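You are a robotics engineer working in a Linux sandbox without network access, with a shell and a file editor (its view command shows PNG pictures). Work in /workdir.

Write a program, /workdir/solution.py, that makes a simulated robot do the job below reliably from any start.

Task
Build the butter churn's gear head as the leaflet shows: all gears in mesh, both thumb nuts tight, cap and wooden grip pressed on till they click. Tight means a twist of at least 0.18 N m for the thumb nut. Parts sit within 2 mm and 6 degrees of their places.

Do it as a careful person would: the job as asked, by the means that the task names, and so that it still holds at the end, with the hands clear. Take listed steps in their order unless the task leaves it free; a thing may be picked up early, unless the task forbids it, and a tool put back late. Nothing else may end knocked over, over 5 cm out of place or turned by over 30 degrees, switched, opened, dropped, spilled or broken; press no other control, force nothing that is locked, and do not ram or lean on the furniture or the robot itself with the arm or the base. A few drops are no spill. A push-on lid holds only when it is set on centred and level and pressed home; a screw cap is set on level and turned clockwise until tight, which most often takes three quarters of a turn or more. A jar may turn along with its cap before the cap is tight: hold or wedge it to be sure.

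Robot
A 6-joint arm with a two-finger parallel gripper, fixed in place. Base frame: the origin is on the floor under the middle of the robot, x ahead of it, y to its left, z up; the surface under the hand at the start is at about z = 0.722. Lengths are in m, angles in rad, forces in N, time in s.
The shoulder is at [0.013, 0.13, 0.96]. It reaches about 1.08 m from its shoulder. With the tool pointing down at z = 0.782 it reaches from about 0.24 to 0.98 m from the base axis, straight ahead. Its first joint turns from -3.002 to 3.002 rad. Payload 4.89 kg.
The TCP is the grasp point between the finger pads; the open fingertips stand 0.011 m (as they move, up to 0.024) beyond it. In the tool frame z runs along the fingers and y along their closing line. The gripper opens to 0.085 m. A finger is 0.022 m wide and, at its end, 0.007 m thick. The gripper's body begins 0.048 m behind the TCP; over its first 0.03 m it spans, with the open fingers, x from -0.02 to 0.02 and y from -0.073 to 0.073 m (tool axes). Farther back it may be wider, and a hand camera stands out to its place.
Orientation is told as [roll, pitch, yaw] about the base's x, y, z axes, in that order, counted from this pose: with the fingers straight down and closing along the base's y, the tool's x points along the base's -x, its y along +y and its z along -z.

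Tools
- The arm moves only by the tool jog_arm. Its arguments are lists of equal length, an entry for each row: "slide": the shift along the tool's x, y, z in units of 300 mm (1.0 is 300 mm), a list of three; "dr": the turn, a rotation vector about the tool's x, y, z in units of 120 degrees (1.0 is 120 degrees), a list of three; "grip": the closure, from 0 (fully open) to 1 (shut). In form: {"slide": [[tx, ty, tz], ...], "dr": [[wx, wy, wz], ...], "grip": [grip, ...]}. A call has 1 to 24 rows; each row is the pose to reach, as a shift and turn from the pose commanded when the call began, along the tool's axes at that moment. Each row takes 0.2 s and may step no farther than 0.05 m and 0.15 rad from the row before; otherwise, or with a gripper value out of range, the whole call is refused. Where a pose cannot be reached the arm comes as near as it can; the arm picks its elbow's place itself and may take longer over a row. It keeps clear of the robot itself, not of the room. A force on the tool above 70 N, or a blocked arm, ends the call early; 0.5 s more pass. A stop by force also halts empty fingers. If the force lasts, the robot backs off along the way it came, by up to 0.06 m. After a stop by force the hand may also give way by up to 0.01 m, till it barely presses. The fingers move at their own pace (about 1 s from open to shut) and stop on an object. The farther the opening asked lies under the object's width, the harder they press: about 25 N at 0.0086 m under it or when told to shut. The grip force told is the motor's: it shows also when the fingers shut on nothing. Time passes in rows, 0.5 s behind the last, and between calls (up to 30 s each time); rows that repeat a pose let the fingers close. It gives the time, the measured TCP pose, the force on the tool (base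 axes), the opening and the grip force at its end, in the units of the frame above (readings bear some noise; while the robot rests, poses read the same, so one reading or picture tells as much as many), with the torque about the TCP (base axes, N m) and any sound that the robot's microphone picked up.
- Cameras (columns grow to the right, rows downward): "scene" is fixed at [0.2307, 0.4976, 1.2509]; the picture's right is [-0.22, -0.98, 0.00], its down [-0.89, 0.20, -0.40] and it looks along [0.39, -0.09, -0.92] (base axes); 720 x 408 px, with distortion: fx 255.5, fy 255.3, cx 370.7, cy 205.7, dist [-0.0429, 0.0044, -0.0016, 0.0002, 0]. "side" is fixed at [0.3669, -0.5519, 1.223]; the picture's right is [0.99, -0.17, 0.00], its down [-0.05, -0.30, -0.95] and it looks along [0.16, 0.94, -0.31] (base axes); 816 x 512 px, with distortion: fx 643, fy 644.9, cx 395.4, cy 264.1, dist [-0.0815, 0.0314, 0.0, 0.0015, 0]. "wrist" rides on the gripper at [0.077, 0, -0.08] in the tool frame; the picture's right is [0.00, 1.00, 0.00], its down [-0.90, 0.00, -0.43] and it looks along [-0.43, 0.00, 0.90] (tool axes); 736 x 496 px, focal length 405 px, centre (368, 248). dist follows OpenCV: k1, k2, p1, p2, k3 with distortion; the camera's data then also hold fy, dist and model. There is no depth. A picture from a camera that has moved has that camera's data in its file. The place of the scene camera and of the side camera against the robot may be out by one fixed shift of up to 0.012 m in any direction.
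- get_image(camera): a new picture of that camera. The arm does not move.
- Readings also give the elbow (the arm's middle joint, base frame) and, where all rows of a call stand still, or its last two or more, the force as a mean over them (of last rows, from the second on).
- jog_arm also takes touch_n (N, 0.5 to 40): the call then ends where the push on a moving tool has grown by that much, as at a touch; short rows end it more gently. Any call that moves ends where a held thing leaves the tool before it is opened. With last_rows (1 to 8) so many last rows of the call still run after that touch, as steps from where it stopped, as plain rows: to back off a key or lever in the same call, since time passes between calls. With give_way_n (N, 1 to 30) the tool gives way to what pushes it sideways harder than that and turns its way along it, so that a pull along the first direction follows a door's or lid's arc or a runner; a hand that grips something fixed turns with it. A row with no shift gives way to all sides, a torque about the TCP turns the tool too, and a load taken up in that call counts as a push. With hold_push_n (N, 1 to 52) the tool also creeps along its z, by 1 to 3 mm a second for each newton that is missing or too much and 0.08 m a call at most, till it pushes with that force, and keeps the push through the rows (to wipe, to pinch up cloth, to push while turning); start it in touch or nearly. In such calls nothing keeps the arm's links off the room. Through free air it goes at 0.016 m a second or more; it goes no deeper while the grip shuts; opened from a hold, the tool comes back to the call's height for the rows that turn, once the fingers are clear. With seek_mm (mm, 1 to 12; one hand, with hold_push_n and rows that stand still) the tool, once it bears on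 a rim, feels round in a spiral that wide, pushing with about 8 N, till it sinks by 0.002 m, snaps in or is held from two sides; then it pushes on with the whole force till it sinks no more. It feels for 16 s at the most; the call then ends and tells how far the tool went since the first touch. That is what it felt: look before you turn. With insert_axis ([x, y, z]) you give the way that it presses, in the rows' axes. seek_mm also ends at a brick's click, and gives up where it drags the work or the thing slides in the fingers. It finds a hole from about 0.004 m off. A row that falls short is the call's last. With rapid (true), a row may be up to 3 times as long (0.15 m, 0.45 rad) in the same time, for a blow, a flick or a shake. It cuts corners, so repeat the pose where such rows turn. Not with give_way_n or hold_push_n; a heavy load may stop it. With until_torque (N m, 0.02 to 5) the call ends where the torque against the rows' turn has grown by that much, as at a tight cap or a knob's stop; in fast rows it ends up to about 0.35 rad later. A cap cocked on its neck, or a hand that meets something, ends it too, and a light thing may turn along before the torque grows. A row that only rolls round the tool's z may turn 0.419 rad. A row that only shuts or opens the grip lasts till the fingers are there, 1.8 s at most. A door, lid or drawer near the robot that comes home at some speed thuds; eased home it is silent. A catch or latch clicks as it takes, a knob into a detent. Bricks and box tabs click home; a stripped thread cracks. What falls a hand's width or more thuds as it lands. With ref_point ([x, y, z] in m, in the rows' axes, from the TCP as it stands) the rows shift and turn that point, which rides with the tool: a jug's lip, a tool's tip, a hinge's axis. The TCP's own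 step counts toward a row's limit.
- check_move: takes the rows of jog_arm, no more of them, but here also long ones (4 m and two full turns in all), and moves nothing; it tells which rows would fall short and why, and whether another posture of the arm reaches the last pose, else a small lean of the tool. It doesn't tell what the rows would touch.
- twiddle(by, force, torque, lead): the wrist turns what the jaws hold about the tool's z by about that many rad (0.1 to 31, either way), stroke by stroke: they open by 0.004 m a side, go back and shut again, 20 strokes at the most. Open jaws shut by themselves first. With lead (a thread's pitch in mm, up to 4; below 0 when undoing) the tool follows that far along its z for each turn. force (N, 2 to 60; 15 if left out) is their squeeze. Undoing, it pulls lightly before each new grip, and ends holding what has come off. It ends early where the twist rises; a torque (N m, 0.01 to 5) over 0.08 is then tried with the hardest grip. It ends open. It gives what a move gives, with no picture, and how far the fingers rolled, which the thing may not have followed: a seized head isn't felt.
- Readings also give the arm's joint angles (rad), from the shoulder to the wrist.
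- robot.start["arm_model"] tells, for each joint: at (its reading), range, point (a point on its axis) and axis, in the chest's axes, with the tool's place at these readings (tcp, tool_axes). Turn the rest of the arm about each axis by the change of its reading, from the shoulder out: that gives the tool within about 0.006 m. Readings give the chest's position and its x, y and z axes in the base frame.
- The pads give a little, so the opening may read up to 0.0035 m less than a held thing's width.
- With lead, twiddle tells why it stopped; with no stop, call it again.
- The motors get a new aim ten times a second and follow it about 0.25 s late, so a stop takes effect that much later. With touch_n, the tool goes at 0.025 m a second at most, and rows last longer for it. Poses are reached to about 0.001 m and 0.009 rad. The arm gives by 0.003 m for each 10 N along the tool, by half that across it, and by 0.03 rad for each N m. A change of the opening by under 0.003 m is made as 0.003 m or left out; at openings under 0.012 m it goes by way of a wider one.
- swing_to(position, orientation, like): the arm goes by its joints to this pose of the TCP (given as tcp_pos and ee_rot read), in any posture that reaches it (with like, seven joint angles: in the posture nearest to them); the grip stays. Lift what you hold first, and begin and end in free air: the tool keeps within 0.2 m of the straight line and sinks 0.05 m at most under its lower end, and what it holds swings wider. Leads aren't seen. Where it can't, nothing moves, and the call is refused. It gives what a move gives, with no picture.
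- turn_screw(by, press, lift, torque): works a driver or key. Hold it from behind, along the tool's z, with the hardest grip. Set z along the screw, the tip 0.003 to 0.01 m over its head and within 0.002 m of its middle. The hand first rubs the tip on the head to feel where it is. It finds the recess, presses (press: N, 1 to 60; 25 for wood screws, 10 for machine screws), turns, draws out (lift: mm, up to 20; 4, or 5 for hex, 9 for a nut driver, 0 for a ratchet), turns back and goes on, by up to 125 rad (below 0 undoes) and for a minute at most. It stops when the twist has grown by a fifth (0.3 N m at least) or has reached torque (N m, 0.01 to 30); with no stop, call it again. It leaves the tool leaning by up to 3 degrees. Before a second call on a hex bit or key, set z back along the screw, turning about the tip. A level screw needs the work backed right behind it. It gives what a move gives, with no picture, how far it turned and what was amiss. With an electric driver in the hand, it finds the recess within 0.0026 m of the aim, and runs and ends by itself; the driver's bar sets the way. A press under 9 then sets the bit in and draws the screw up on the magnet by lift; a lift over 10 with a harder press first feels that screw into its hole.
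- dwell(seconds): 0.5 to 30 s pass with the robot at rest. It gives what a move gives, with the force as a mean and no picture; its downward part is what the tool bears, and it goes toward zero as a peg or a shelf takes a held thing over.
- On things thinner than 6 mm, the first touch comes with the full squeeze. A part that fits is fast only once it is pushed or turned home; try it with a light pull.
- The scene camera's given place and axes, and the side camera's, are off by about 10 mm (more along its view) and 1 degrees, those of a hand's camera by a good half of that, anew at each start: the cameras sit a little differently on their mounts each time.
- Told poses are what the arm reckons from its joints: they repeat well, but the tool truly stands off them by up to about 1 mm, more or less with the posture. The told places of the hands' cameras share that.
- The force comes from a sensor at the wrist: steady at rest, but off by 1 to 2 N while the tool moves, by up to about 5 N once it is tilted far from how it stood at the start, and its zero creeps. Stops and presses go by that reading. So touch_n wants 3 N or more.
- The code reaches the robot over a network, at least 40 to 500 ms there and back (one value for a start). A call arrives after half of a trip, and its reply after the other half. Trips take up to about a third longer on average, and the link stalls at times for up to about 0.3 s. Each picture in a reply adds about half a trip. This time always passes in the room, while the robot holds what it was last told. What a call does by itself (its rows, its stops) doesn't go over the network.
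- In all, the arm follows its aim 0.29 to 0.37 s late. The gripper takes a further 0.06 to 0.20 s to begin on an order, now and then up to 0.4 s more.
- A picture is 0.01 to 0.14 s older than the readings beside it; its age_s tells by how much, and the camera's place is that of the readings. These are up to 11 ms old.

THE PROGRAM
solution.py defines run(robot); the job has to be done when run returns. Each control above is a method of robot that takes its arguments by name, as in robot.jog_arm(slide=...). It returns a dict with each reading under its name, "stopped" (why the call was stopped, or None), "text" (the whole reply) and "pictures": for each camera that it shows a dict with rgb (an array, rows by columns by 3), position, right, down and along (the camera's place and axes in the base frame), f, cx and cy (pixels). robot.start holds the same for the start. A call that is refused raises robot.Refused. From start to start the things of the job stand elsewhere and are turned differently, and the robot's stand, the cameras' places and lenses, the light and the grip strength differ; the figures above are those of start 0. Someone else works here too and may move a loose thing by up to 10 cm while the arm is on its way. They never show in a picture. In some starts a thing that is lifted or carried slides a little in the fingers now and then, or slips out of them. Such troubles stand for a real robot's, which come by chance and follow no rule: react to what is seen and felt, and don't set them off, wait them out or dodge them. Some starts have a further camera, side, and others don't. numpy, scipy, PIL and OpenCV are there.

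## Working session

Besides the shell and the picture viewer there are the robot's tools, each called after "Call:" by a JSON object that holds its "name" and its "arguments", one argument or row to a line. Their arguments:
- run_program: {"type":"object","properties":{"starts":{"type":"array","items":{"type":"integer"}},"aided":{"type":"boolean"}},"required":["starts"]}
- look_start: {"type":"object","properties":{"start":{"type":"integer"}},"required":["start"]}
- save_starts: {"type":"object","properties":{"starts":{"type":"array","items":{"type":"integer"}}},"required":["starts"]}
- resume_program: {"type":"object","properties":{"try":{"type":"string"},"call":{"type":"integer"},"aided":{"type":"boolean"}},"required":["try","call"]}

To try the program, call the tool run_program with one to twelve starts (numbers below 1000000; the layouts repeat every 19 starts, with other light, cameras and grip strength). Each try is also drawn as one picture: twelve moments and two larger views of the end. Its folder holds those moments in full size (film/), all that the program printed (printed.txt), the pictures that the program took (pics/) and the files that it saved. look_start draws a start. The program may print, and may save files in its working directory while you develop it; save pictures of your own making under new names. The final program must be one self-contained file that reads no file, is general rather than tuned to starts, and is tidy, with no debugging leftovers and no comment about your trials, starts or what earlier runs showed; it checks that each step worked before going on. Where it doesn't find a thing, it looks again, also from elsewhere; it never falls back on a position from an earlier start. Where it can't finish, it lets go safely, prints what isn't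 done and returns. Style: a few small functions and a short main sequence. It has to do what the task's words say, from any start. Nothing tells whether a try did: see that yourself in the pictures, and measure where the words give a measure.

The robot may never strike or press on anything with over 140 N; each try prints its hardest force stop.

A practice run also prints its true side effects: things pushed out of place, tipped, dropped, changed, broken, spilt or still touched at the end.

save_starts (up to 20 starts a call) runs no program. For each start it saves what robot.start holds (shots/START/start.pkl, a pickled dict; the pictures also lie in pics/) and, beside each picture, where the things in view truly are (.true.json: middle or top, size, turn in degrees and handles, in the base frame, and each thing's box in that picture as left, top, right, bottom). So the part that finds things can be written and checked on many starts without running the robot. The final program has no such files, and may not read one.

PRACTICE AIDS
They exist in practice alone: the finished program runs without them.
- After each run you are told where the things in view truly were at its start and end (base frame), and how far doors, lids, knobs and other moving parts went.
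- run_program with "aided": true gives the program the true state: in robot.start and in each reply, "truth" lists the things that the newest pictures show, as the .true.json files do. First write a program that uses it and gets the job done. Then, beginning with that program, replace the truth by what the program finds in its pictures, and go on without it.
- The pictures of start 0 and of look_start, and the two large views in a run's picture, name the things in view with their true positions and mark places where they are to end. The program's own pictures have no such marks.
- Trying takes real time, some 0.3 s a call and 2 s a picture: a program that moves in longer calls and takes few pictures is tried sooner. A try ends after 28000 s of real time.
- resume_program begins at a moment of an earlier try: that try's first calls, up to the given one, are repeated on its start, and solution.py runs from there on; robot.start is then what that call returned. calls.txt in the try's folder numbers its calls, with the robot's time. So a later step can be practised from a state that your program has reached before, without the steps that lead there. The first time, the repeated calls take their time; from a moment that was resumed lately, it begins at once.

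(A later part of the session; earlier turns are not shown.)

Call:
{"name": "run_program", "arguments": {
  "starts": [0]
}}

```text
start 0: the program ran to its end; ended at 10 s after 11 calls; force stops 0; side effects: none; picture: runs/003_start0/film.png
truly, at the start (base frame, m): gear case middle [0.602, 0.403, 0.778], turned -149.0 degrees; wide bush middle [0.523, 0.665, 0.737], turned -14.0 degrees; pinion middle [0.916, 0.188, 0.739], turned 101.0 degrees; collar middle [0.843, 0.175, 0.738], turned 72.0 degrees; pinion middle [0.511, 0.518, 0.739], turned 61.0 degrees; collar middle [0.846, 0.301, 0.738], turned -123.0 degrees; double gear middle [0.657, 0.653, 0.746], turned -110.0 degrees; drive gear middle [0.286, 0.735, 0.76], turned 111.0 degrees; pillar middle [0.765, 0.341, 0.747], turned 164.0 degrees; pillar middle [0.781, 0.594, 0.747], turned -135.0 degrees; bridge middle [0.865, 0.385, 0.746], turned -45.0 degrees; crank middle [0.358, 0.84, 0.749], turned 95.0 degrees; thumb nut middle [0.706, 0.32, 0.738], turned 148.0 degrees; thumb nut middle [0.743, 0.545, 0.738], turned -119.0 degrees; axle cap middle [0.451, 0.503, 0.735], turned -63.0 degrees; wooden grip middle [0.556, 0.78, 0.744], turned 85.0 degrees
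truly, at the end (base frame, m): gear case middle [0.602, 0.403, 0.778], turned -149.0 degrees; wide bush middle [0.523, 0.665, 0.737], turned -14.0 degrees; pinion middle [0.916, 0.188, 0.739], turned 101.0 degrees; collar middle [0.843, 0.175, 0.738], turned 72.0 degrees; pinion middle [0.511, 0.518, 0.739], turned 61.0 degrees; collar middle [0.846, 0.301, 0.738], turned -123.0 degrees; double gear middle [0.657, 0.653, 0.746], turned -110.0 degrees; drive gear middle [0.286, 0.735, 0.76], turned 111.0 degrees; pillar middle [0.765, 0.341, 0.747], turned 164.0 degrees; pillar middle [0.781, 0.594, 0.747], turned -135.0 degrees; bridge middle [0.865, 0.385, 0.746], turned -45.0 degrees; crank middle [0.358, 0.84, 0.749], turned 95.0 degrees; thumb nut middle [0.706, 0.32, 0.738], turned 148.0 degrees; thumb nut middle [0.743, 0.545, 0.738], turned -119.0 degrees; axle cap middle [0.451, 0.503, 0.735], turned -63.0 degrees; wooden grip middle [0.556, 0.78, 0.744], turned 85.0 degrees
ol's z of", 'chest position', 'chest axes', 'pictures'] []
0.9769947528839111 [0.65936878 0.59936878 1.0410419 ] time: 2.6
tcp_pos: [0.6597, 0.5992, 1.041]
ee_rot: [-0.002, -0.656, 0.783]
ft_force: [0.9, -0.8, 0.3]
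moment: [0.09, 0.14, 0.1]
gripper_width: 0.0853
grasp_force: 0.1
joint angles: [0.593, 0.6, 0.0, 1.33, 2.578, 1.457, -0.152]
elbow: [0.255, 0.1401, 1.311]
chest position: [0.0002, 0.0001, 0.96]
chest axes: [[1.0, 0.0001, 0.0], [-0.0001, 1.0, 0.0], [0.0, 0.0, 1.0]]
0.7476675510406494 taken ['stopped', 'text', 'taken', 'pictures']
0.8806023597717285 [0.67075129 0.75215129 1.04326012] time: 4.5
tcp_pos: [0.6707, 0.7526, 1.0432]
ee_rot: [0.0, -0.66, 0.782]
ft_force: [0.9, -1.4, 0.4]
moment: [0.16, 0.16, 0.14]
gripper_width: 0.0853
grasp_force: 0.0
joint angles: [0.744, 0.934, 0.0, 0.738, 2.332, 1.546, -0.03]
elbow: [0.307, 0.2371, 1.2129]
chest position: [0.0001, -0.0, 0.96]
chest axes: [[1.0, 0.0001, 0.0], [-0.0001, 1.0, 0.0], [0.0, 0.0, 1.0]]
0.6051476001739502 taken ['stopped', 'text', 'taken', 'pictures']
1.1255898475646973 [0.81215129 0.61075129 1.04326012] time: 6.8
tcp_pos: [0.8109, 0.6109, 1.0437]
ee_rot: [0.0, -0.662, 0.784]
ft_force: [1.0, -0.5, 0.1]
moment: [0.08, 0.17, 0.1]
gripper_width: 0.0853
grasp_force: 0.1
joint angles: [0.501, 0.925, 0.0, 0.75, 2.316, 1.398, -0.225]
elbow: [0.354, 0.1691, 1.216]
chest position: [0.0001, -0.0, 0.96]
chest axes: [[1.0, 0.0, 0.0], [0.0, 1.0, 0.0], [0.0, 0.0, 1.0]]
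0.7795023918151855 taken ['stopped', 'text', 'taken', 'pictures']
0.6963462829589844 [0.65812321 0.73952321 0.95214963] time: 8.2
tcp_pos: [0.6568, 0.7409, 0.9516]
ee_rot: [-0.006, -0.665, 0.789]
ft_force: [0.8, -0.7, -0.2]
moment: [0.15, 0.12, 0.1]
gripper_width: 0.0853
grasp_force: 0.1
joint angles: [0.745, 0.941, 0.0, 0.969, 2.574, 1.548, -0.035]
elbow: [0.3071, 0.2379, 1.2108]
chest position: [-0.0, -0.0, 0.96]
chest axes: [[1.0, 0.0003, 0.0001], [-0.0003, 1.0, 0.0], [-0.0001, 0.0, 1.0]]
0.5120365619659424 taken ['stopped', 'text', 'taken', 'pictures']
0.6861131191253662 [0.79952321 0.59812321 0.95214963] time: 9.5
tcp_pos: [0.7993, 0.5973, 0.9525]
ee_rot: [0.002, -0.663, 0.787]
ft_force: [0.5, -0.5, 0.2]
moment: [0.04, 0.11, 0.05]
gripper_width: 0.0853
grasp_force: 0.0
joint angles: [0.492, 0.932, 0.0, 0.977, 2.552, 1.389, -0.234]
elbow: [0.3571, 0.167, 1.2129]
chest position: [0.0002, -0.0001, 0.96]
chest axes: [[1.0, -0.0003, 0.0], [0.0003, 1.0, 0.0], [0.0, 0.0, 1.0]]
0.5241212844848633 taken ['stopped', 'text', 'taken', 'pictures']
```

```bash
cd /workdir; ls -R runs/003_start0; head -c 2500 runs/003_start0/printed.txt; cat runs/003_start0/calls.txt; python3 -c "
import cv2,numpy as np
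for k in range(5):
    import glob
    f=glob.glob(f'runs/003_start0/**/leaf{k}.png',recursive=True)[0]
    cv2.imwrite(f'pics/leaf{k}.png',cv2.resize(cv2.imread(f),None,fx=2,fy=2,interpolation=cv2.INTER_CUBIC))
"
```

```text
runs/003_start0:
calls.txt
film
film.png
leaf0.png
leaf1.png
leaf2.png
leaf3.png
leaf4.png
pics
printed.txt
solution.py

runs/003_start0/film:
00_0s.png
01_0s.png
02_0s.png
03_7s.png
04_7s.png
05_7s.png
06_7s.png
07_7s.png
08_7s.png
09_10s.png
10_10s.png
11_10s.png

runs/003_start0/pics:
000_scene.json
000_scene.png
000_side.json
000_side.png
000_wrist.json
000_wrist.png
003_wrist.json
003_wrist.png
005_wrist.json
005_wrist.png
008_wrist.json
008_wrist.png
010_wrist.json
010_wrist.png
012_wrist.json
012_wrist.png
['Refused', 'start']
0.5322954654693604 time: 0.9
tcp_pos: [0.4529, 0.2852, 1.0325]
ee_rot: [0.0, -0.003, 0.002]
ft_force: [-0.3, -0.1, -0.4]
moment: [0.02, -0.03, -0.03]
gripper_width: 0.0853
grasp_force: 0.1
joint angles: [0.349, -0.024, 0.0, 1.881, 1.859, 1.573, 0.347]
elbow: [0.0479, 0.0032, 1.3851]
joints allow a turn about the tool's z of: [2.618, -3.316]
chest position: [0.0001, -0.0, 0.96]
chest axes: [[1.0, 0.0, 0.0], [0.0, 1.0, 0.0], [0.0, 0.0, 1.0]] ['stopped', 'text', 'time', 'tcp_pos', 'ee_rot', 'ft_force', 'moment', 'gripper_width', 'grasp_force', 'joint angles', 'elbow', "joints allow a turn about the tool's z of", 'chest position', 'chest axes', 'pictures'] []
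0.9769947528839111 [0.65936878 0.59936878 1.0410419 ] time: 2.6
tcp_pos: [0.6597, 0.5992, 1.041]
ee_rot: [-0.002, -0.656, 0.783]
ft_force: [0.9, -0.8, 0.3]
moment: [0.09, 0.14, 0.1]
gripper_width: 0.0853
grasp_force: 0.1
joint angles: [0.593, 0.6, 0.0, 1.33, 2.578, 1.457, -0.152]
elbow: [0.255, 0.1401, 1.311]
chest position: [0.0002, 0.0001, 0.96]
chest axes: [[1.0, 0.0001, 0.0], [-0.0001, 1.0, 0.0], [0.0, 0.0, 1.0]]
0.7476675510406494 taken ['stopped', 'text', 'taken', 'pictures']
0.8806023597717285 [0.67075129 0.75215129 1.04326012] time: 4.5
tcp_pos: [0.6707, 0.7526, 1.0432]
ee_rot: [0.0, -0.66, 0.782]
ft_force: [0.9, -1.4, 0.4]
moment: [0.16, 0.16, 0.14]
gripper_width: 0.0853
grasp_force: 0.0
joint angles: [0.744, 0.934, 0.0, 0.738, 2.332, 1.546, -0.03]
elbow: [0.307, 0.2371, 1.2129]
chest position: [0.0001, -0.0, 0.96]
chest axes: [[1.0, 0.0001, 0.0], [-0.0001, 1.0, 0.0], [0.0, 0.0, 1.0]]
0.6051476001739502 taken ['stopped', 'text', 'taken', 'pictures']
1.1255898475646973 [0.81215129 0.61075129 1.04326012] time: 6.8
tcp_pos: [0.8109, 0.6109, 1.0437]
ee_rot: [0.0, -0.662, 0.784]
ft_force: [1.0, -0.5, 0.1]
moment: [0.08, 0.17, 0.1]
gripper_width: 0.0853
grasp_force: 0.1
joint angles: [0.501, 0.925, 0.0, 0.75, 2.316, 1.398, -0.225]
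elbow: [0.354, 0.1691, 1.216]
chest position: [0.0001, -0.0, 0.96]
chest axes: [[1.0, 0.0, 0.0], [0.0, 1.0, 0.0], [0.0, 0.0, 1.0]]
0.7795023918151855 taken ['stopped', 'text', 'taken', 'pictures']
0.6963462829589844 [0.65812321 0.73952321 0.95214963] time: 8.2
tcp_pos: [0.6568, 0.7409, 0.9516]
ee_rot: [-0.006, -0.665, 0.789]
ft_force: [0.8, -0.7, -0.2]
moment: [0.15, 0.12, 0.1]
gripper_width: 0.0853
grasp_force: 0.1
joint angles: [0.745, 0.941, 0.0, 0.969, 2.574, 1.548, -0.035]
elbow: [0.3071, 0.2379, 1.2108]
chest position: [-0.0, -0.0, 0.96]
chest axes:1 0.9 s jog_arm
2 2.6 s swing_to
3 2.7 s get_image
4 4.5 s swing_to
5 4.7 s get_image
6 6.8 s swing_to
7 6.9 s get_image
8 8.2 s swing_to
9 8.3 s get_image
10 9.5 s swing_to
11 9.6 s get_image
```

View /workdir/pics/leaf0.png

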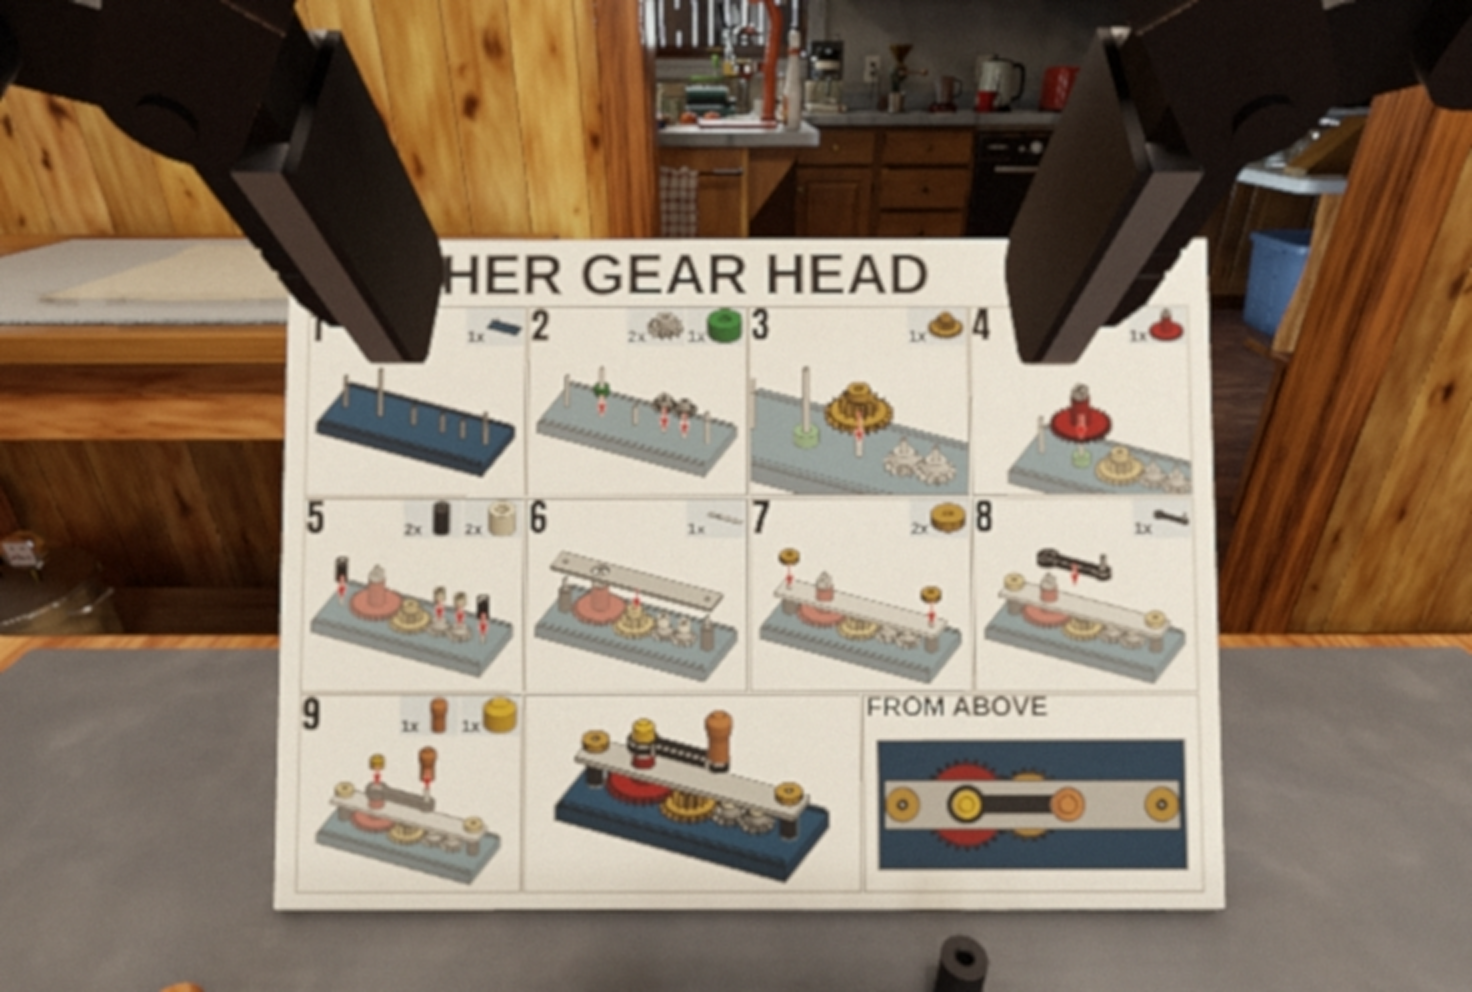

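View /workdir/pics/leaf1.png

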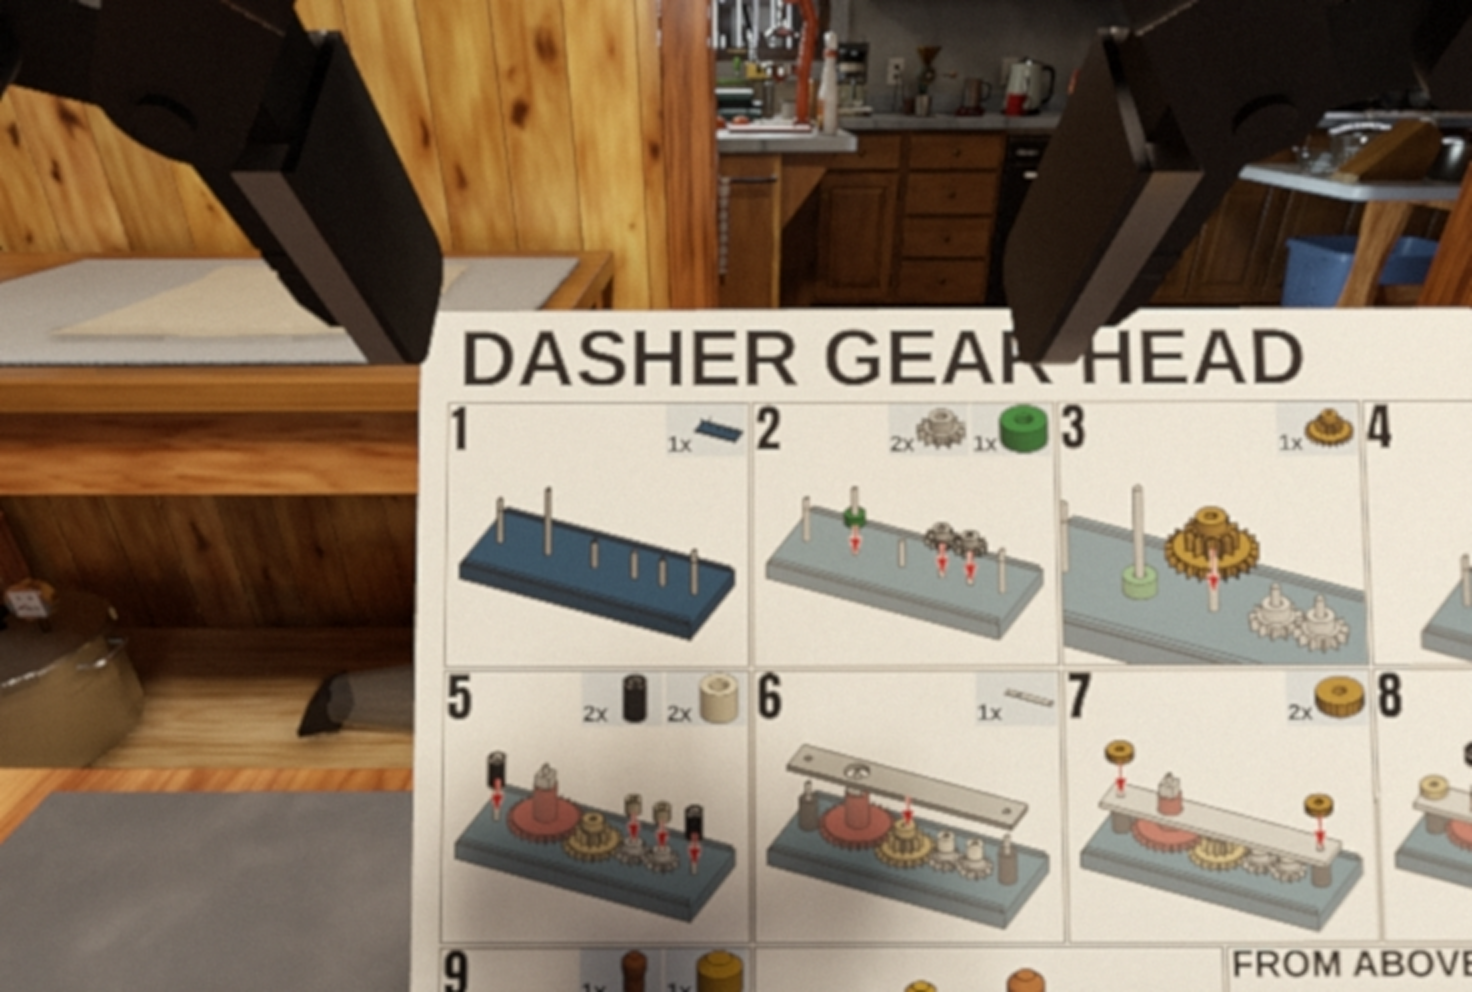

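View /workdir/pics/leaf4.png

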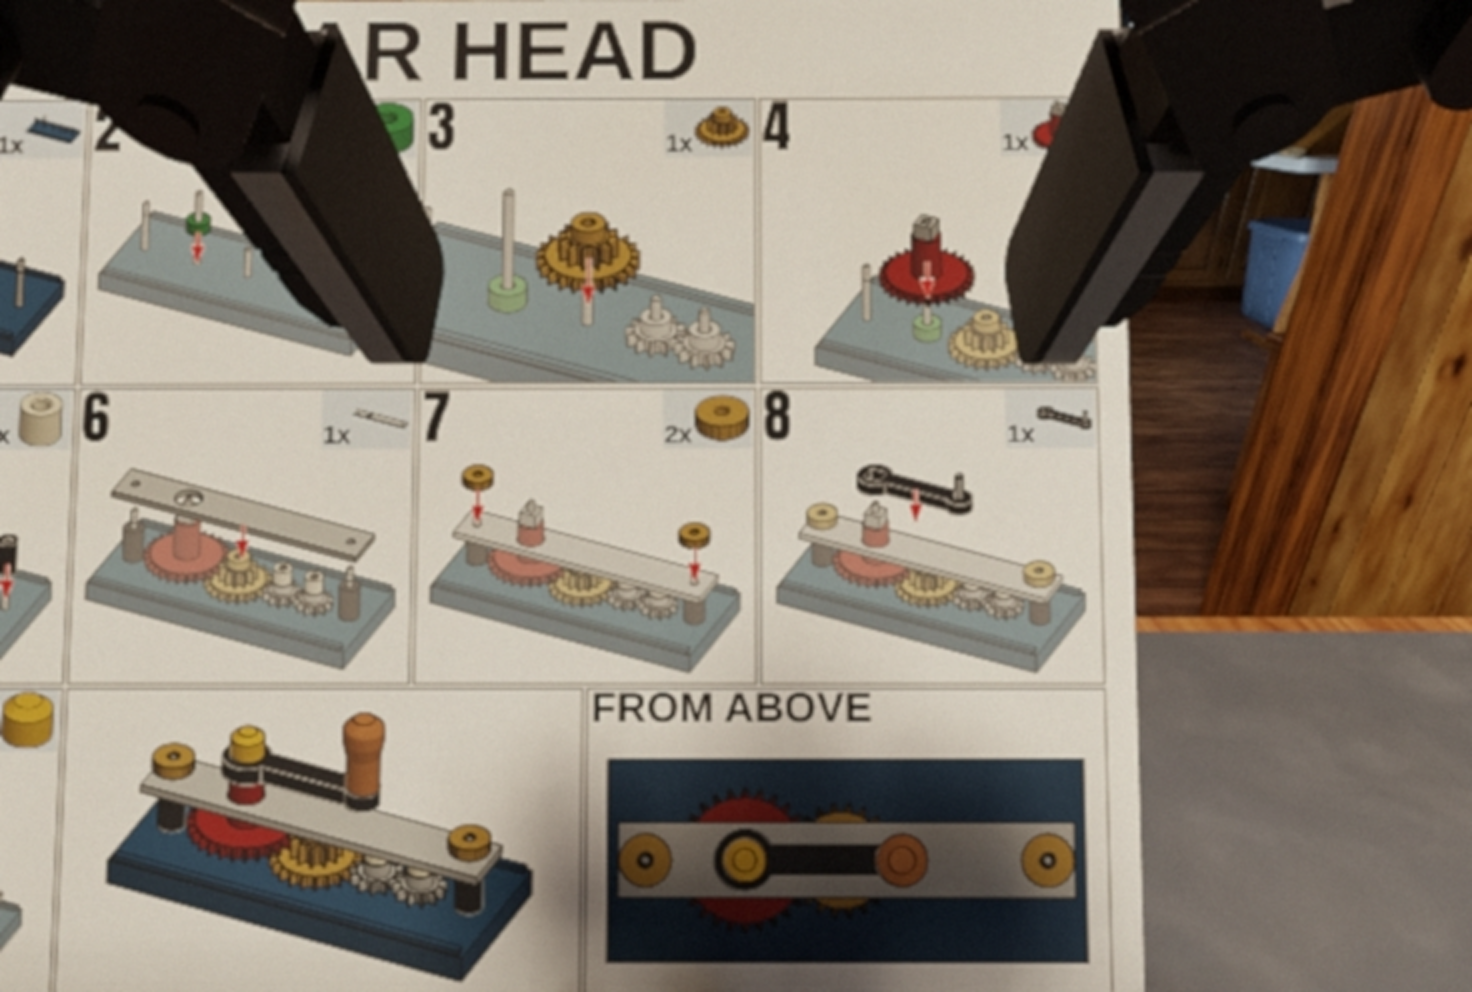

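View /workdir/runs/003_start0/film.png

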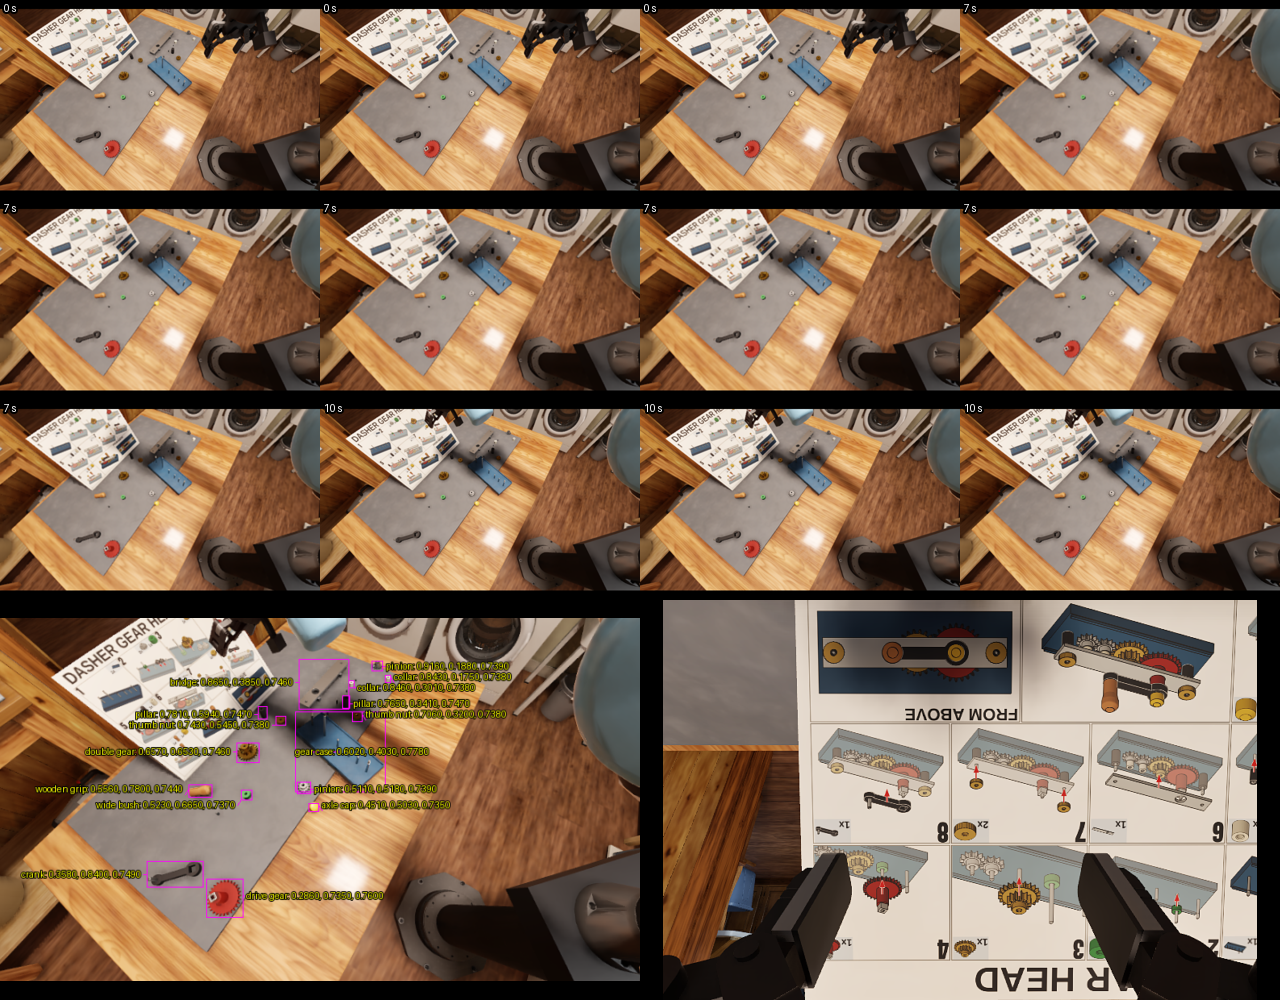

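View /workdir/pics/leaf3.png

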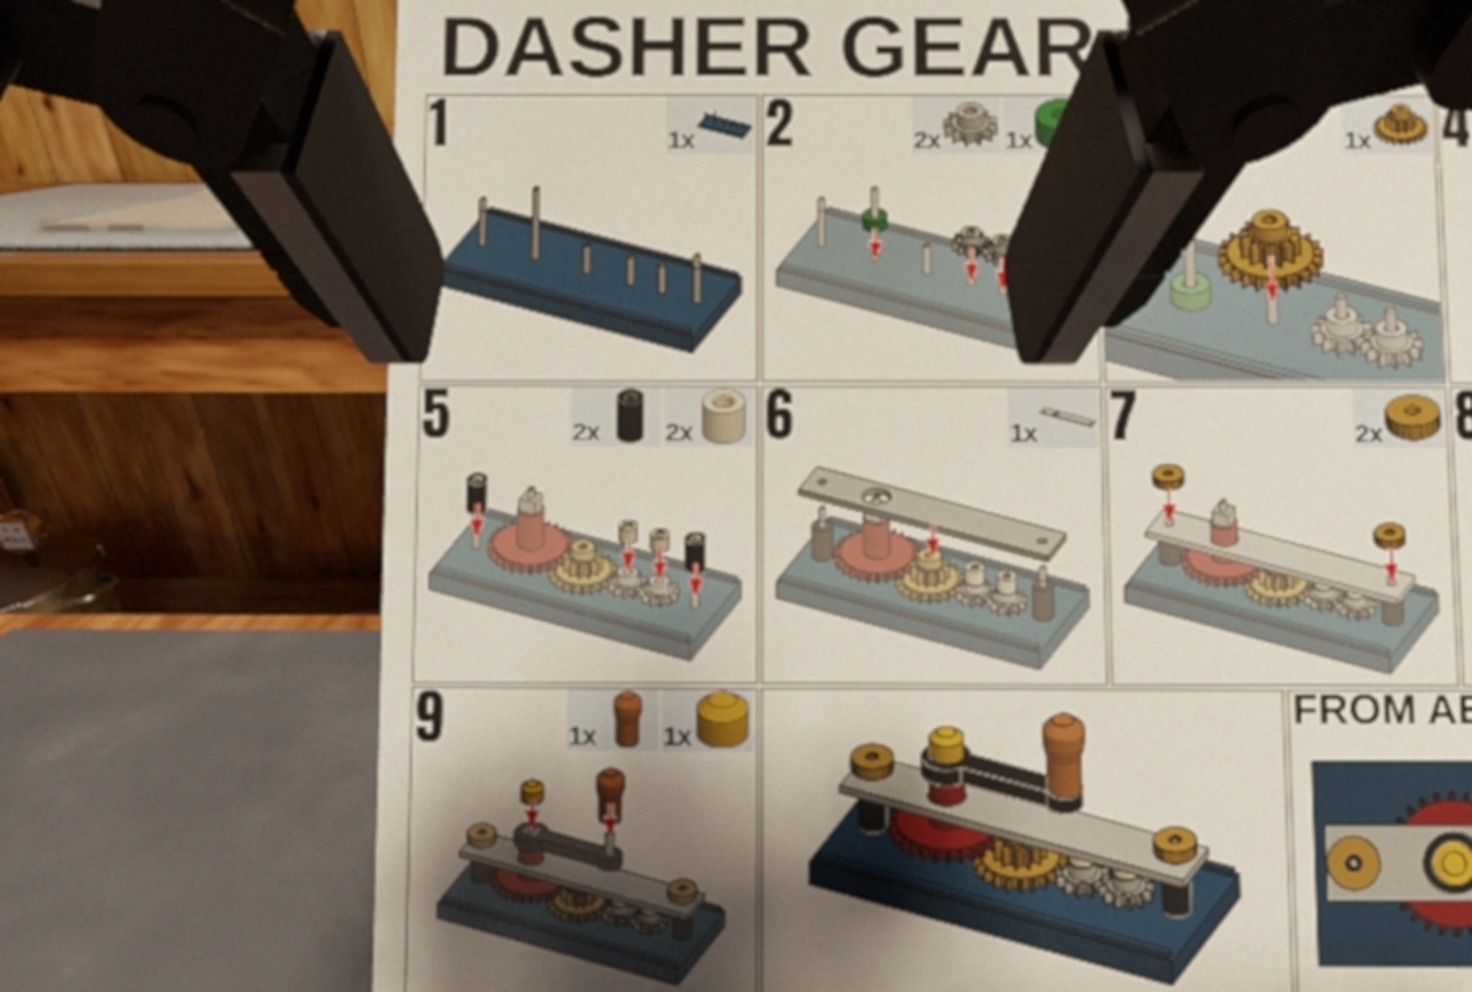

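```bash
cd /workdir; cat > dev/base.py <<'E'
import numpy as np, time, cv2, pickle
from scipy.spatial.transform import Rotation as Rot
R0=np.diag([-1.,1,-1])
def Rof(rpy): return Rot.from_euler('xyz',rpy).as_matrix()@R0
def rpy_of(R): return Rot.from_matrix(R@R0).as_euler('xyz')
def Rdown(yaw,pitch=0.): return Rof([0,pitch,yaw])
class Arm:
    def __init__(s,robot):
        s.robot=robot; s.grip=0.; s.note(robot.start); s.shots=[]
    def note(s,r):
        s.r=r; s.p=np.array(r['tcp_pos']); s.R=Rof(r['ee_rot']); return r
    def rows(s,p,R,step=0.045,astep=0.14):
        d=s.R.T@(np.asarray(p)-s.p); w=Rot.from_matrix(s.R.T@R).as_rotvec()
        n=int(max(1,np.ceil(np.linalg.norm(d)/step),np.ceil(np.linalg.norm(w)/astep)))
        return d,w,n
    def go(s,p,R=None,grip=None,step=0.045,**kw):
        if R is None: R=s.R
        if grip is not None: s.grip=grip
        while True:
            d,w,n=s.rows(p,R,step)
            k=np.arange(1,min(n,24)+1)[:,None]/n
            r=s.note(s.robot.jog_arm(slide=(k*d/0.3).tolist(),dr=(k*w/np.radians(120)).tolist(),grip=[s.grip]*len(k),**kw))
            if n<=24 or r['stopped']: return r
    def shot(s,name=None):
        r=s.robot.get_image(camera='wrist'); pic=r['pictures']['wrist']
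        d=dict(pic,tcp=s.p.copy(),R=s.R.copy(),name=name,truth=r.get('truth'),width=s.r['gripper_width'],q=s.r['joint angles']); s.shots.append(d)
        return d
    def save(s): pickle.dump(s.shots,open('shots.pkl','wb'))
E
cat > dev/e1.py <<'E'
T=[('bush',.523,.665,.737),('pinion',.511,.518,.739),('collar',.846,.301,.738),('double',.657,.653,.746),('drive',.286,.735,.76),('pillar',.765,.341,.747),('bridge',.865,.385,.746),('crank',.358,.84,.749),('nut',.706,.32,.738),('cap',.451,.503,.735),('grip',.556,.78,.744)]
def run(robot):
    a=Arm(robot)
    for n,x,y,z in T:
        yaw=np.pi/4
        c=np.array([x,y,z])
        R=Rdown(yaw)
        a.go([a.p[0],a.p[1],0.9],R)
        h=0.04 if n not in('drive',) else 0.055
        back=np.array([-.707,-.707,0])*(0.03 if n in('double','grip') else 0)
        a.go(c+back+[0,0,0.9-z],R)
        for i in range(3):
            r=a.go(c+back+[0,0,h],R)
            print(n,i,np.round((a.p-(c+back+[0,0,h]))*1e3,1),np.round(Rot.from_matrix(R.T@a.R).as_rotvec(),4),r['stopped'],r['ft_force'])
        a.shot(n)
    a.go([a.p[0],a.p[1],0.9],R)
    c=np.array([.602,.403,.78])
    for yaw in np.radians([31,121,-59,-149+20]):
        a.go(c+[0,0,.12],Rdown(yaw)); a.shot('case')
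        print(a.r['text'])
    a.go(c+[0,0,.12],Rdown(0))
    for yaw in np.radians([-59,]):
        R=Rdown(yaw,-np.radians(45))
        along=R@np.array([-0.43,0,0.9]); cam=c-along*0.25
        a.go(cam-R@np.array([0.077,0,-0.08])+[0,0,.02],R); a.shot('caseside')
    a.save()
E
cat dev/base.py dev/e1.py > solution.py
```

```text
(no output)
```

Call:
{"name": "run_program", "arguments": {
  "starts": [0],
  "aided": true
}}

```text
start 0: the program ran to its end; ended at 111 s after 78 calls; force stops 0; side effects: none; picture: runs/004_start0/film.png
truly, at the start (base frame, m): gear case middle [0.602, 0.403, 0.778], turned -149.0 degrees; wide bush middle [0.523, 0.665, 0.737], turned -14.0 degrees; pinion middle [0.916, 0.188, 0.739], turned 101.0 degrees; collar middle [0.843, 0.175, 0.738], turned 72.0 degrees; pinion middle [0.511, 0.518, 0.739], turned 61.0 degrees; collar middle [0.846, 0.301, 0.738], turned -123.0 degrees; double gear middle [0.657, 0.653, 0.746], turned -110.0 degrees; drive gear middle [0.286, 0.735, 0.76], turned 111.0 degrees; pillar middle [0.765, 0.341, 0.747], turned 164.0 degrees; pillar middle [0.781, 0.594, 0.747], turned -135.0 degrees; bridge middle [0.865, 0.385, 0.746], turned -45.0 degrees; crank middle [0.358, 0.84, 0.749], turned 95.0 degrees; thumb nut middle [0.706, 0.32, 0.738], turned 148.0 degrees; thumb nut middle [0.743, 0.545, 0.738], turned -119.0 degrees; axle cap middle [0.451, 0.503, 0.735], turned -63.0 degrees; wooden grip middle [0.556, 0.78, 0.744], turned 85.0 degrees
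truly, at the end (base frame, m): gear case middle [0.602, 0.403, 0.778], turned -149.0 degrees; wide bush middle [0.523, 0.665, 0.737], turned -14.0 degrees; pinion middle [0.916, 0.188, 0.739], turned 101.0 degrees; collar middle [0.843, 0.175, 0.738], turned 72.0 degrees; pinion middle [0.511, 0.518, 0.739], turned 61.0 degrees; collar middle [0.846, 0.301, 0.738], turned -123.0 degrees; double gear middle [0.657, 0.653, 0.746], turned -110.0 degrees; drive gear middle [0.286, 0.735, 0.76], turned 111.0 degrees; pillar middle [0.765, 0.341, 0.747], turned 164.0 degrees; pillar middle [0.781, 0.594, 0.747], turned -135.0 degrees; bridge middle [0.865, 0.385, 0.746], turned -45.0 degrees; crank middle [0.358, 0.84, 0.749], turned 95.0 degrees; thumb nut middle [0.706, 0.32, 0.738], turned 148.0 degrees; thumb nut middle [0.743, 0.545, 0.738], turned -119.0 degrees; axle cap middle [0.451, 0.503, 0.735], turned -63.0 degrees; wooden grip middle [0.556, 0.78, 0.744], turned 85.0 degrees
 None [0.3, 0.1, 0.1]
crank 1 [-0.5  0.5 -0.2] [-0.     -0.002  -0.0056] None [0.2, 0.2, 0.3]
crank 2 [ 0.1 -1.  -0.6] [ 0.     -0.002   0.0034] None [0.2, 0.4, 0.1]
nut 0 [ 0.3 -0.2  0. ] [-0.005  -0.003   0.0014] None [0.0, 0.1, 0.3]
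nut 1 [ 0.3 -0.1 -0.1] [-0.      0.004   0.0014] None [-0.2, 0.2, -0.1]
nut 2 [0.1 0.  1.1] [ 0.004  -0.009   0.0024] None [-0.4, 0.0, -0.1]
cap 0 [-0.9  0.9  0.2] [ 0.     -0.003   0.0034] None [0.1, 0.3, 0.2]
cap 1 [ 0.  -0.6  0.2] [ 0.     -0.003   0.0034] None [-0.2, 0.4, 0.2]
cap 2 [0.4 0.7 0.5] [ 0.005   0.003  -0.0056] None [0.2, 0.0, -0.1]
grip 0 [0.7 0.8 0.5] [-0.004  -0.004  -0.0036] None [0.2, 0.1, 0.1]
grip 1 [ 0.6 -0.2 -0.1] [-0.004  -0.004   0.0054] None [0.2, 0.2, 0.0]
grip 2 [-0.5  0.  -0.5] [ 0.002   0.006  -0.0036] None [-0.1, 0.1, 0.2]
time: 91.9
tcp_pos: [0.6026, 0.4023, 0.8994]
ee_rot: [0.003, 0.0, 0.543]
ft_force: [-0.1, 0.5, -0.3]
moment: [-0.09, -0.01, -0.01]
gripper_width: 0.0853
grasp_force: 0.1
joint angles: [0.436, 0.534, 0.0, 1.529, 2.061, 1.567, -0.105]
elbow: [0.253, 0.098, 1.3261]
joints allow a turn about the tool's z of: [3.142, -2.967]
chest position: [0.0001, -0.0001, 0.96]
chest axes: [[1.0, -0.0001, 0.0], [0.0001, 1.0, 0.0001], [0.0, -0.0001, 1.0]]
time: 95.1
tcp_pos: [0.602, 0.4039, 0.8995]
ee_rot: [0.002, 0.003, 2.109]
ft_force: [0.0, 0.2, -0.3]
moment: [-0.04, 0.0, -0.02]
gripper_width: 0.0853
grasp_force: 0.1
joint angles: [0.442, 0.536, 0.0, 1.524, 2.058, 1.574, -1.667]
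elbow: [0.2529, 0.099, 1.3261]
joints allow a turn about the tool's z of: [4.712, -1.396]
chest position: [0.0001, -0.0, 0.96]
chest axes: [[1.0, 0.0, 0.0], [0.0, 1.0, 0.0], [0.0, 0.0, 1.0]]
time: 100.6
tcp_pos: [0.6015, 0.4031, 0.9]
ee_rot: [0.002, 0.002, -1.031]
ft_force: [0.1, 0.1, 0.0]
moment: [0.01, 0.03, -0.01]
gripper_width: 0.0853
grasp_force: 0.1
joint angles: [0.44, 0.531, 0.0, 1.529, 2.063, 1.569, 1.471]
elbow: [0.252, 0.0979, 1.326]
joints allow a turn about the tool's z of: [1.571, -4.538]
chest position: [0.0001, -0.0, 0.96]
chest axes: [[1.0, 0.0, 0.0], [0.0, 1.0, 0.0], [0.0, 0.0, 1.0]]
time: 103.3
tcp_pos: [0.6022, 0.4029, 0.8998]
ee_rot: [0.002, 0.003, -2.248]
ft_force: [-0.3, 0.3, -0.2]
moment: [-0.04, -0.02, 0.01]
gripper_width: 0.0853
grasp_force: 0.1
joint angles: [0.44, 0.532, 0.0, 1.531, 2.066, 1.571, 2.688]
elbow: [0.252, 0.0979, 1.326]
joints allow a turn about the tool's z of: [0.349, -5.76]
chest position: [0.0001, -0.0, 0.96]
chest axes: [[1.0, 0.0, 0.0], [0.0, 1.0, 0.0], [0.0, 0.0, 1.0]]
```

```bash
cd /workdir; head -34 runs/004_start0/printed.txt; python3 -c "
import pickle,cv2,numpy as np
S=pickle.load(open('runs/004_start0/shots.pkl','rb'))
print(S[0]['truth'][:3]); print({k:v for k,v in S[0].items() if k not in('rgb','truth')})
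ims=[cv2.resize(s['rgb'][110:400,223:513,::-1],None,fx=1.7,fy=1.7,interpolation=cv2.INTER_CUBIC) for s in S[:11]]
ims.append(ims[0]*0)
cv2.imwrite('pics/a.png',np.vstack([np.hstack(ims[i*4:i*4+4]) for i in range(3)]))
ims=[s['rgb'][...,::-1] for s in S[11:15]]
cv2.imwrite('pics/b.png',np.vstack([np.hstack(ims[i*2:i*2+2]) for i in range(2)]))
cv2.imwrite('pics/c.png',cv2.resize(S[15]['rgb'][::-1,::-1,::-1],None,fx=2,fy=2,interpolation=cv2.INTER_CUBIC))
"
```

```text
bush 0 [ 0.2 -0.2  0.5] [0.002  0.     0.0024] None [0.0, 0.4, 0.6]
bush 1 [-0.2 -0.2 -0.2] [-0.005   0.004  -0.0066] None [0.3, 0.2, 0.5]
bush 2 [-1.   1.  -0.2] [ 0.002  -0.002   0.0024] None [0.1, 0.2, 0.1]
pinion 0 [ 0.8 -0.3  0.5] [0.003  0.003  0.0004] None [-0.3, 0.2, 0.4]
pinion 1 [-0.4 -0.2 -0.1] [-0.002  -0.004   0.0004] None [0.3, 0.3, 0.3]
pinion 2 [0.  0.8 0. ] [ 0.004   0.004  -0.0006] None [0.1, 0.3, 0.3]
collar 0 [-0.1 -0.3 -0.1] [ 0.003  -0.005  -0.0006] None [0.4, 0.3, -0.5]
collar 1 [ 0.2 -0.2  0.2] [ 0.001   0.005  -0.0006] None [0.0, 0.2, 0.0]
collar 2 [ 0.3  0.5 -0.1] [ 0.001   0.005  -0.0006] None [0.0, 0.4, -0.3]
double 0 [-0.8 -0.7 -0.3] [-0.004   0.001   0.0014] None [-0.1, 0.1, -0.3]
double 1 [ 0.3  0.1 -0.4] [ 0.005  -0.002   0.0014] None [0.3, 0.2, -0.1]
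double 2 [-0.9  0.4  0.9] [-0.004   0.001   0.0014] None [0.4, 0.1, 0.2]
drive 0 [-0.3 -0.3  0.5] [0.005  0.002  0.0014] None [0.0, -0.4, 0.5]
drive 1 [ 0.1  0.2 -0. ] [0.003  0.     0.0014] None [0.0, -0.1, 0.3]
drive 2 [-0.2  0.2 -0.2] [-0.004   0.005   0.0014] None [-0.2, 0.2, 0.3]
pillar 0 [-0.3  1.5  0.2] [ 0.     -0.004   0.0004] None [0.2, -0.2, -0.1]
pillar 1 [ 0.5  0.3 -0.7] [ 0.002  -0.004   0.0014] None [0.0, 0.3, 0.1]
pillar 2 [-0.5 -0.4  0.4] [-0.002   0.008   0.0014] None [0.2, 0.6, 0.1]
bridge 0 [ 0.2  0.3 -0.4] [-0.005   0.     -0.0056] None [-0.1, 0.6, 0.4]
bridge 1 [-0.1 -0.6  1.2] [-0.003  -0.002   0.0014] None [0.3, 0.4, -0.1]
bridge 2 [ 0.2  0.4 -0.7] [0.008  0.002  0.0034] None [0.2, 0.1, 0.0]
crank 0 [0.7 0.2 0.8] [ 0.     -0.002   0.0034] None [0.3, 0.1, 0.1]
crank 1 [-0.5  0.5 -0.2] [-0.     -0.002  -0.0056] None [0.2, 0.2, 0.3]
crank 2 [ 0.1 -1.  -0.6] [ 0.     -0.002   0.0034] None [0.2, 0.4, 0.1]
nut 0 [ 0.3 -0.2  0. ] [-0.005  -0.003   0.0014] None [0.0, 0.1, 0.3]
nut 1 [ 0.3 -0.1 -0.1] [-0.      0.004   0.0014] None [-0.2, 0.2, -0.1]
nut 2 [0.1 0.  1.1] [ 0.004  -0.009   0.0024] None [-0.4, 0.0, -0.1]
cap 0 [-0.9  0.9  0.2] [ 0.     -0.003   0.0034] None [0.1, 0.3, 0.2]
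cap 1 [ 0.  -0.6  0.2] [ 0.     -0.003   0.0034] None [-0.2, 0.4, 0.2]
cap 2 [0.4 0.7 0.5] [ 0.005   0.003  -0.0056] None [0.2, 0.0, -0.1]
grip 0 [0.7 0.8 0.5] [-0.004  -0.004  -0.0036] None [0.2, 0.1, 0.1]
grip 1 [ 0.6 -0.2 -0.1] [-0.004  -0.004   0.0054] None [0.2, 0.2, 0.0]
grip 2 [-0.5  0.  -0.5] [ 0.002   0.006  -0.0036] None [-0.1, 0.1, 0.2]
time: 91.9
[{'name': 'gear case', 'centre': [0.602, 0.403, 0.778], 'size': [0.25, 0.104, 0.1], 'yaw': -149.0, 'tilt': 1, 'foot_top_z': [0.725, 0.832]}, {'name': 'wide bush', 'centre': [0.523, 0.665, 0.737], 'size': [0.022, 0.021, 0.011], 'yaw': -14.0, 'tilt': 0, 'foot_top_z': [0.731, 0.742]}, {'name': 'pinion', 'centre': [0.916, 0.188, 0.739], 'size': [0.034, 0.034, 0.017], 'yaw': 101.0, 'tilt': 0, 'foot_top_z': [0.731, 0.748]}]
{'position': array([0.4686, 0.6108, 0.8568]), 'right': array([-0.7046,  0.7096, -0.0029]), 'down': array([0.6393, 0.6365, 0.4316]), 'along': array([ 0.3082,  0.3023, -0.902 ]), 'f': 404.6, 'cx': 368.0, 'cy': 248.0, 'age_s': 0.037, 'tcp': array([0.522 , 0.666 , 0.7768]), 'R': array([[-7.08799086e-01, -7.05404746e-01,  2.82841427e-03],
       [-7.05407581e-01,  7.08801908e-01, -6.78584101e-06],
       [-1.99999867e-03, -1.99999467e-03, -9.99996000e-01]]), 'name': 'bush', 'width': 0.0853, 'q': [0.799, 0.974, 0.0, 1.077, 2.051, 1.573, 0.016]}
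```

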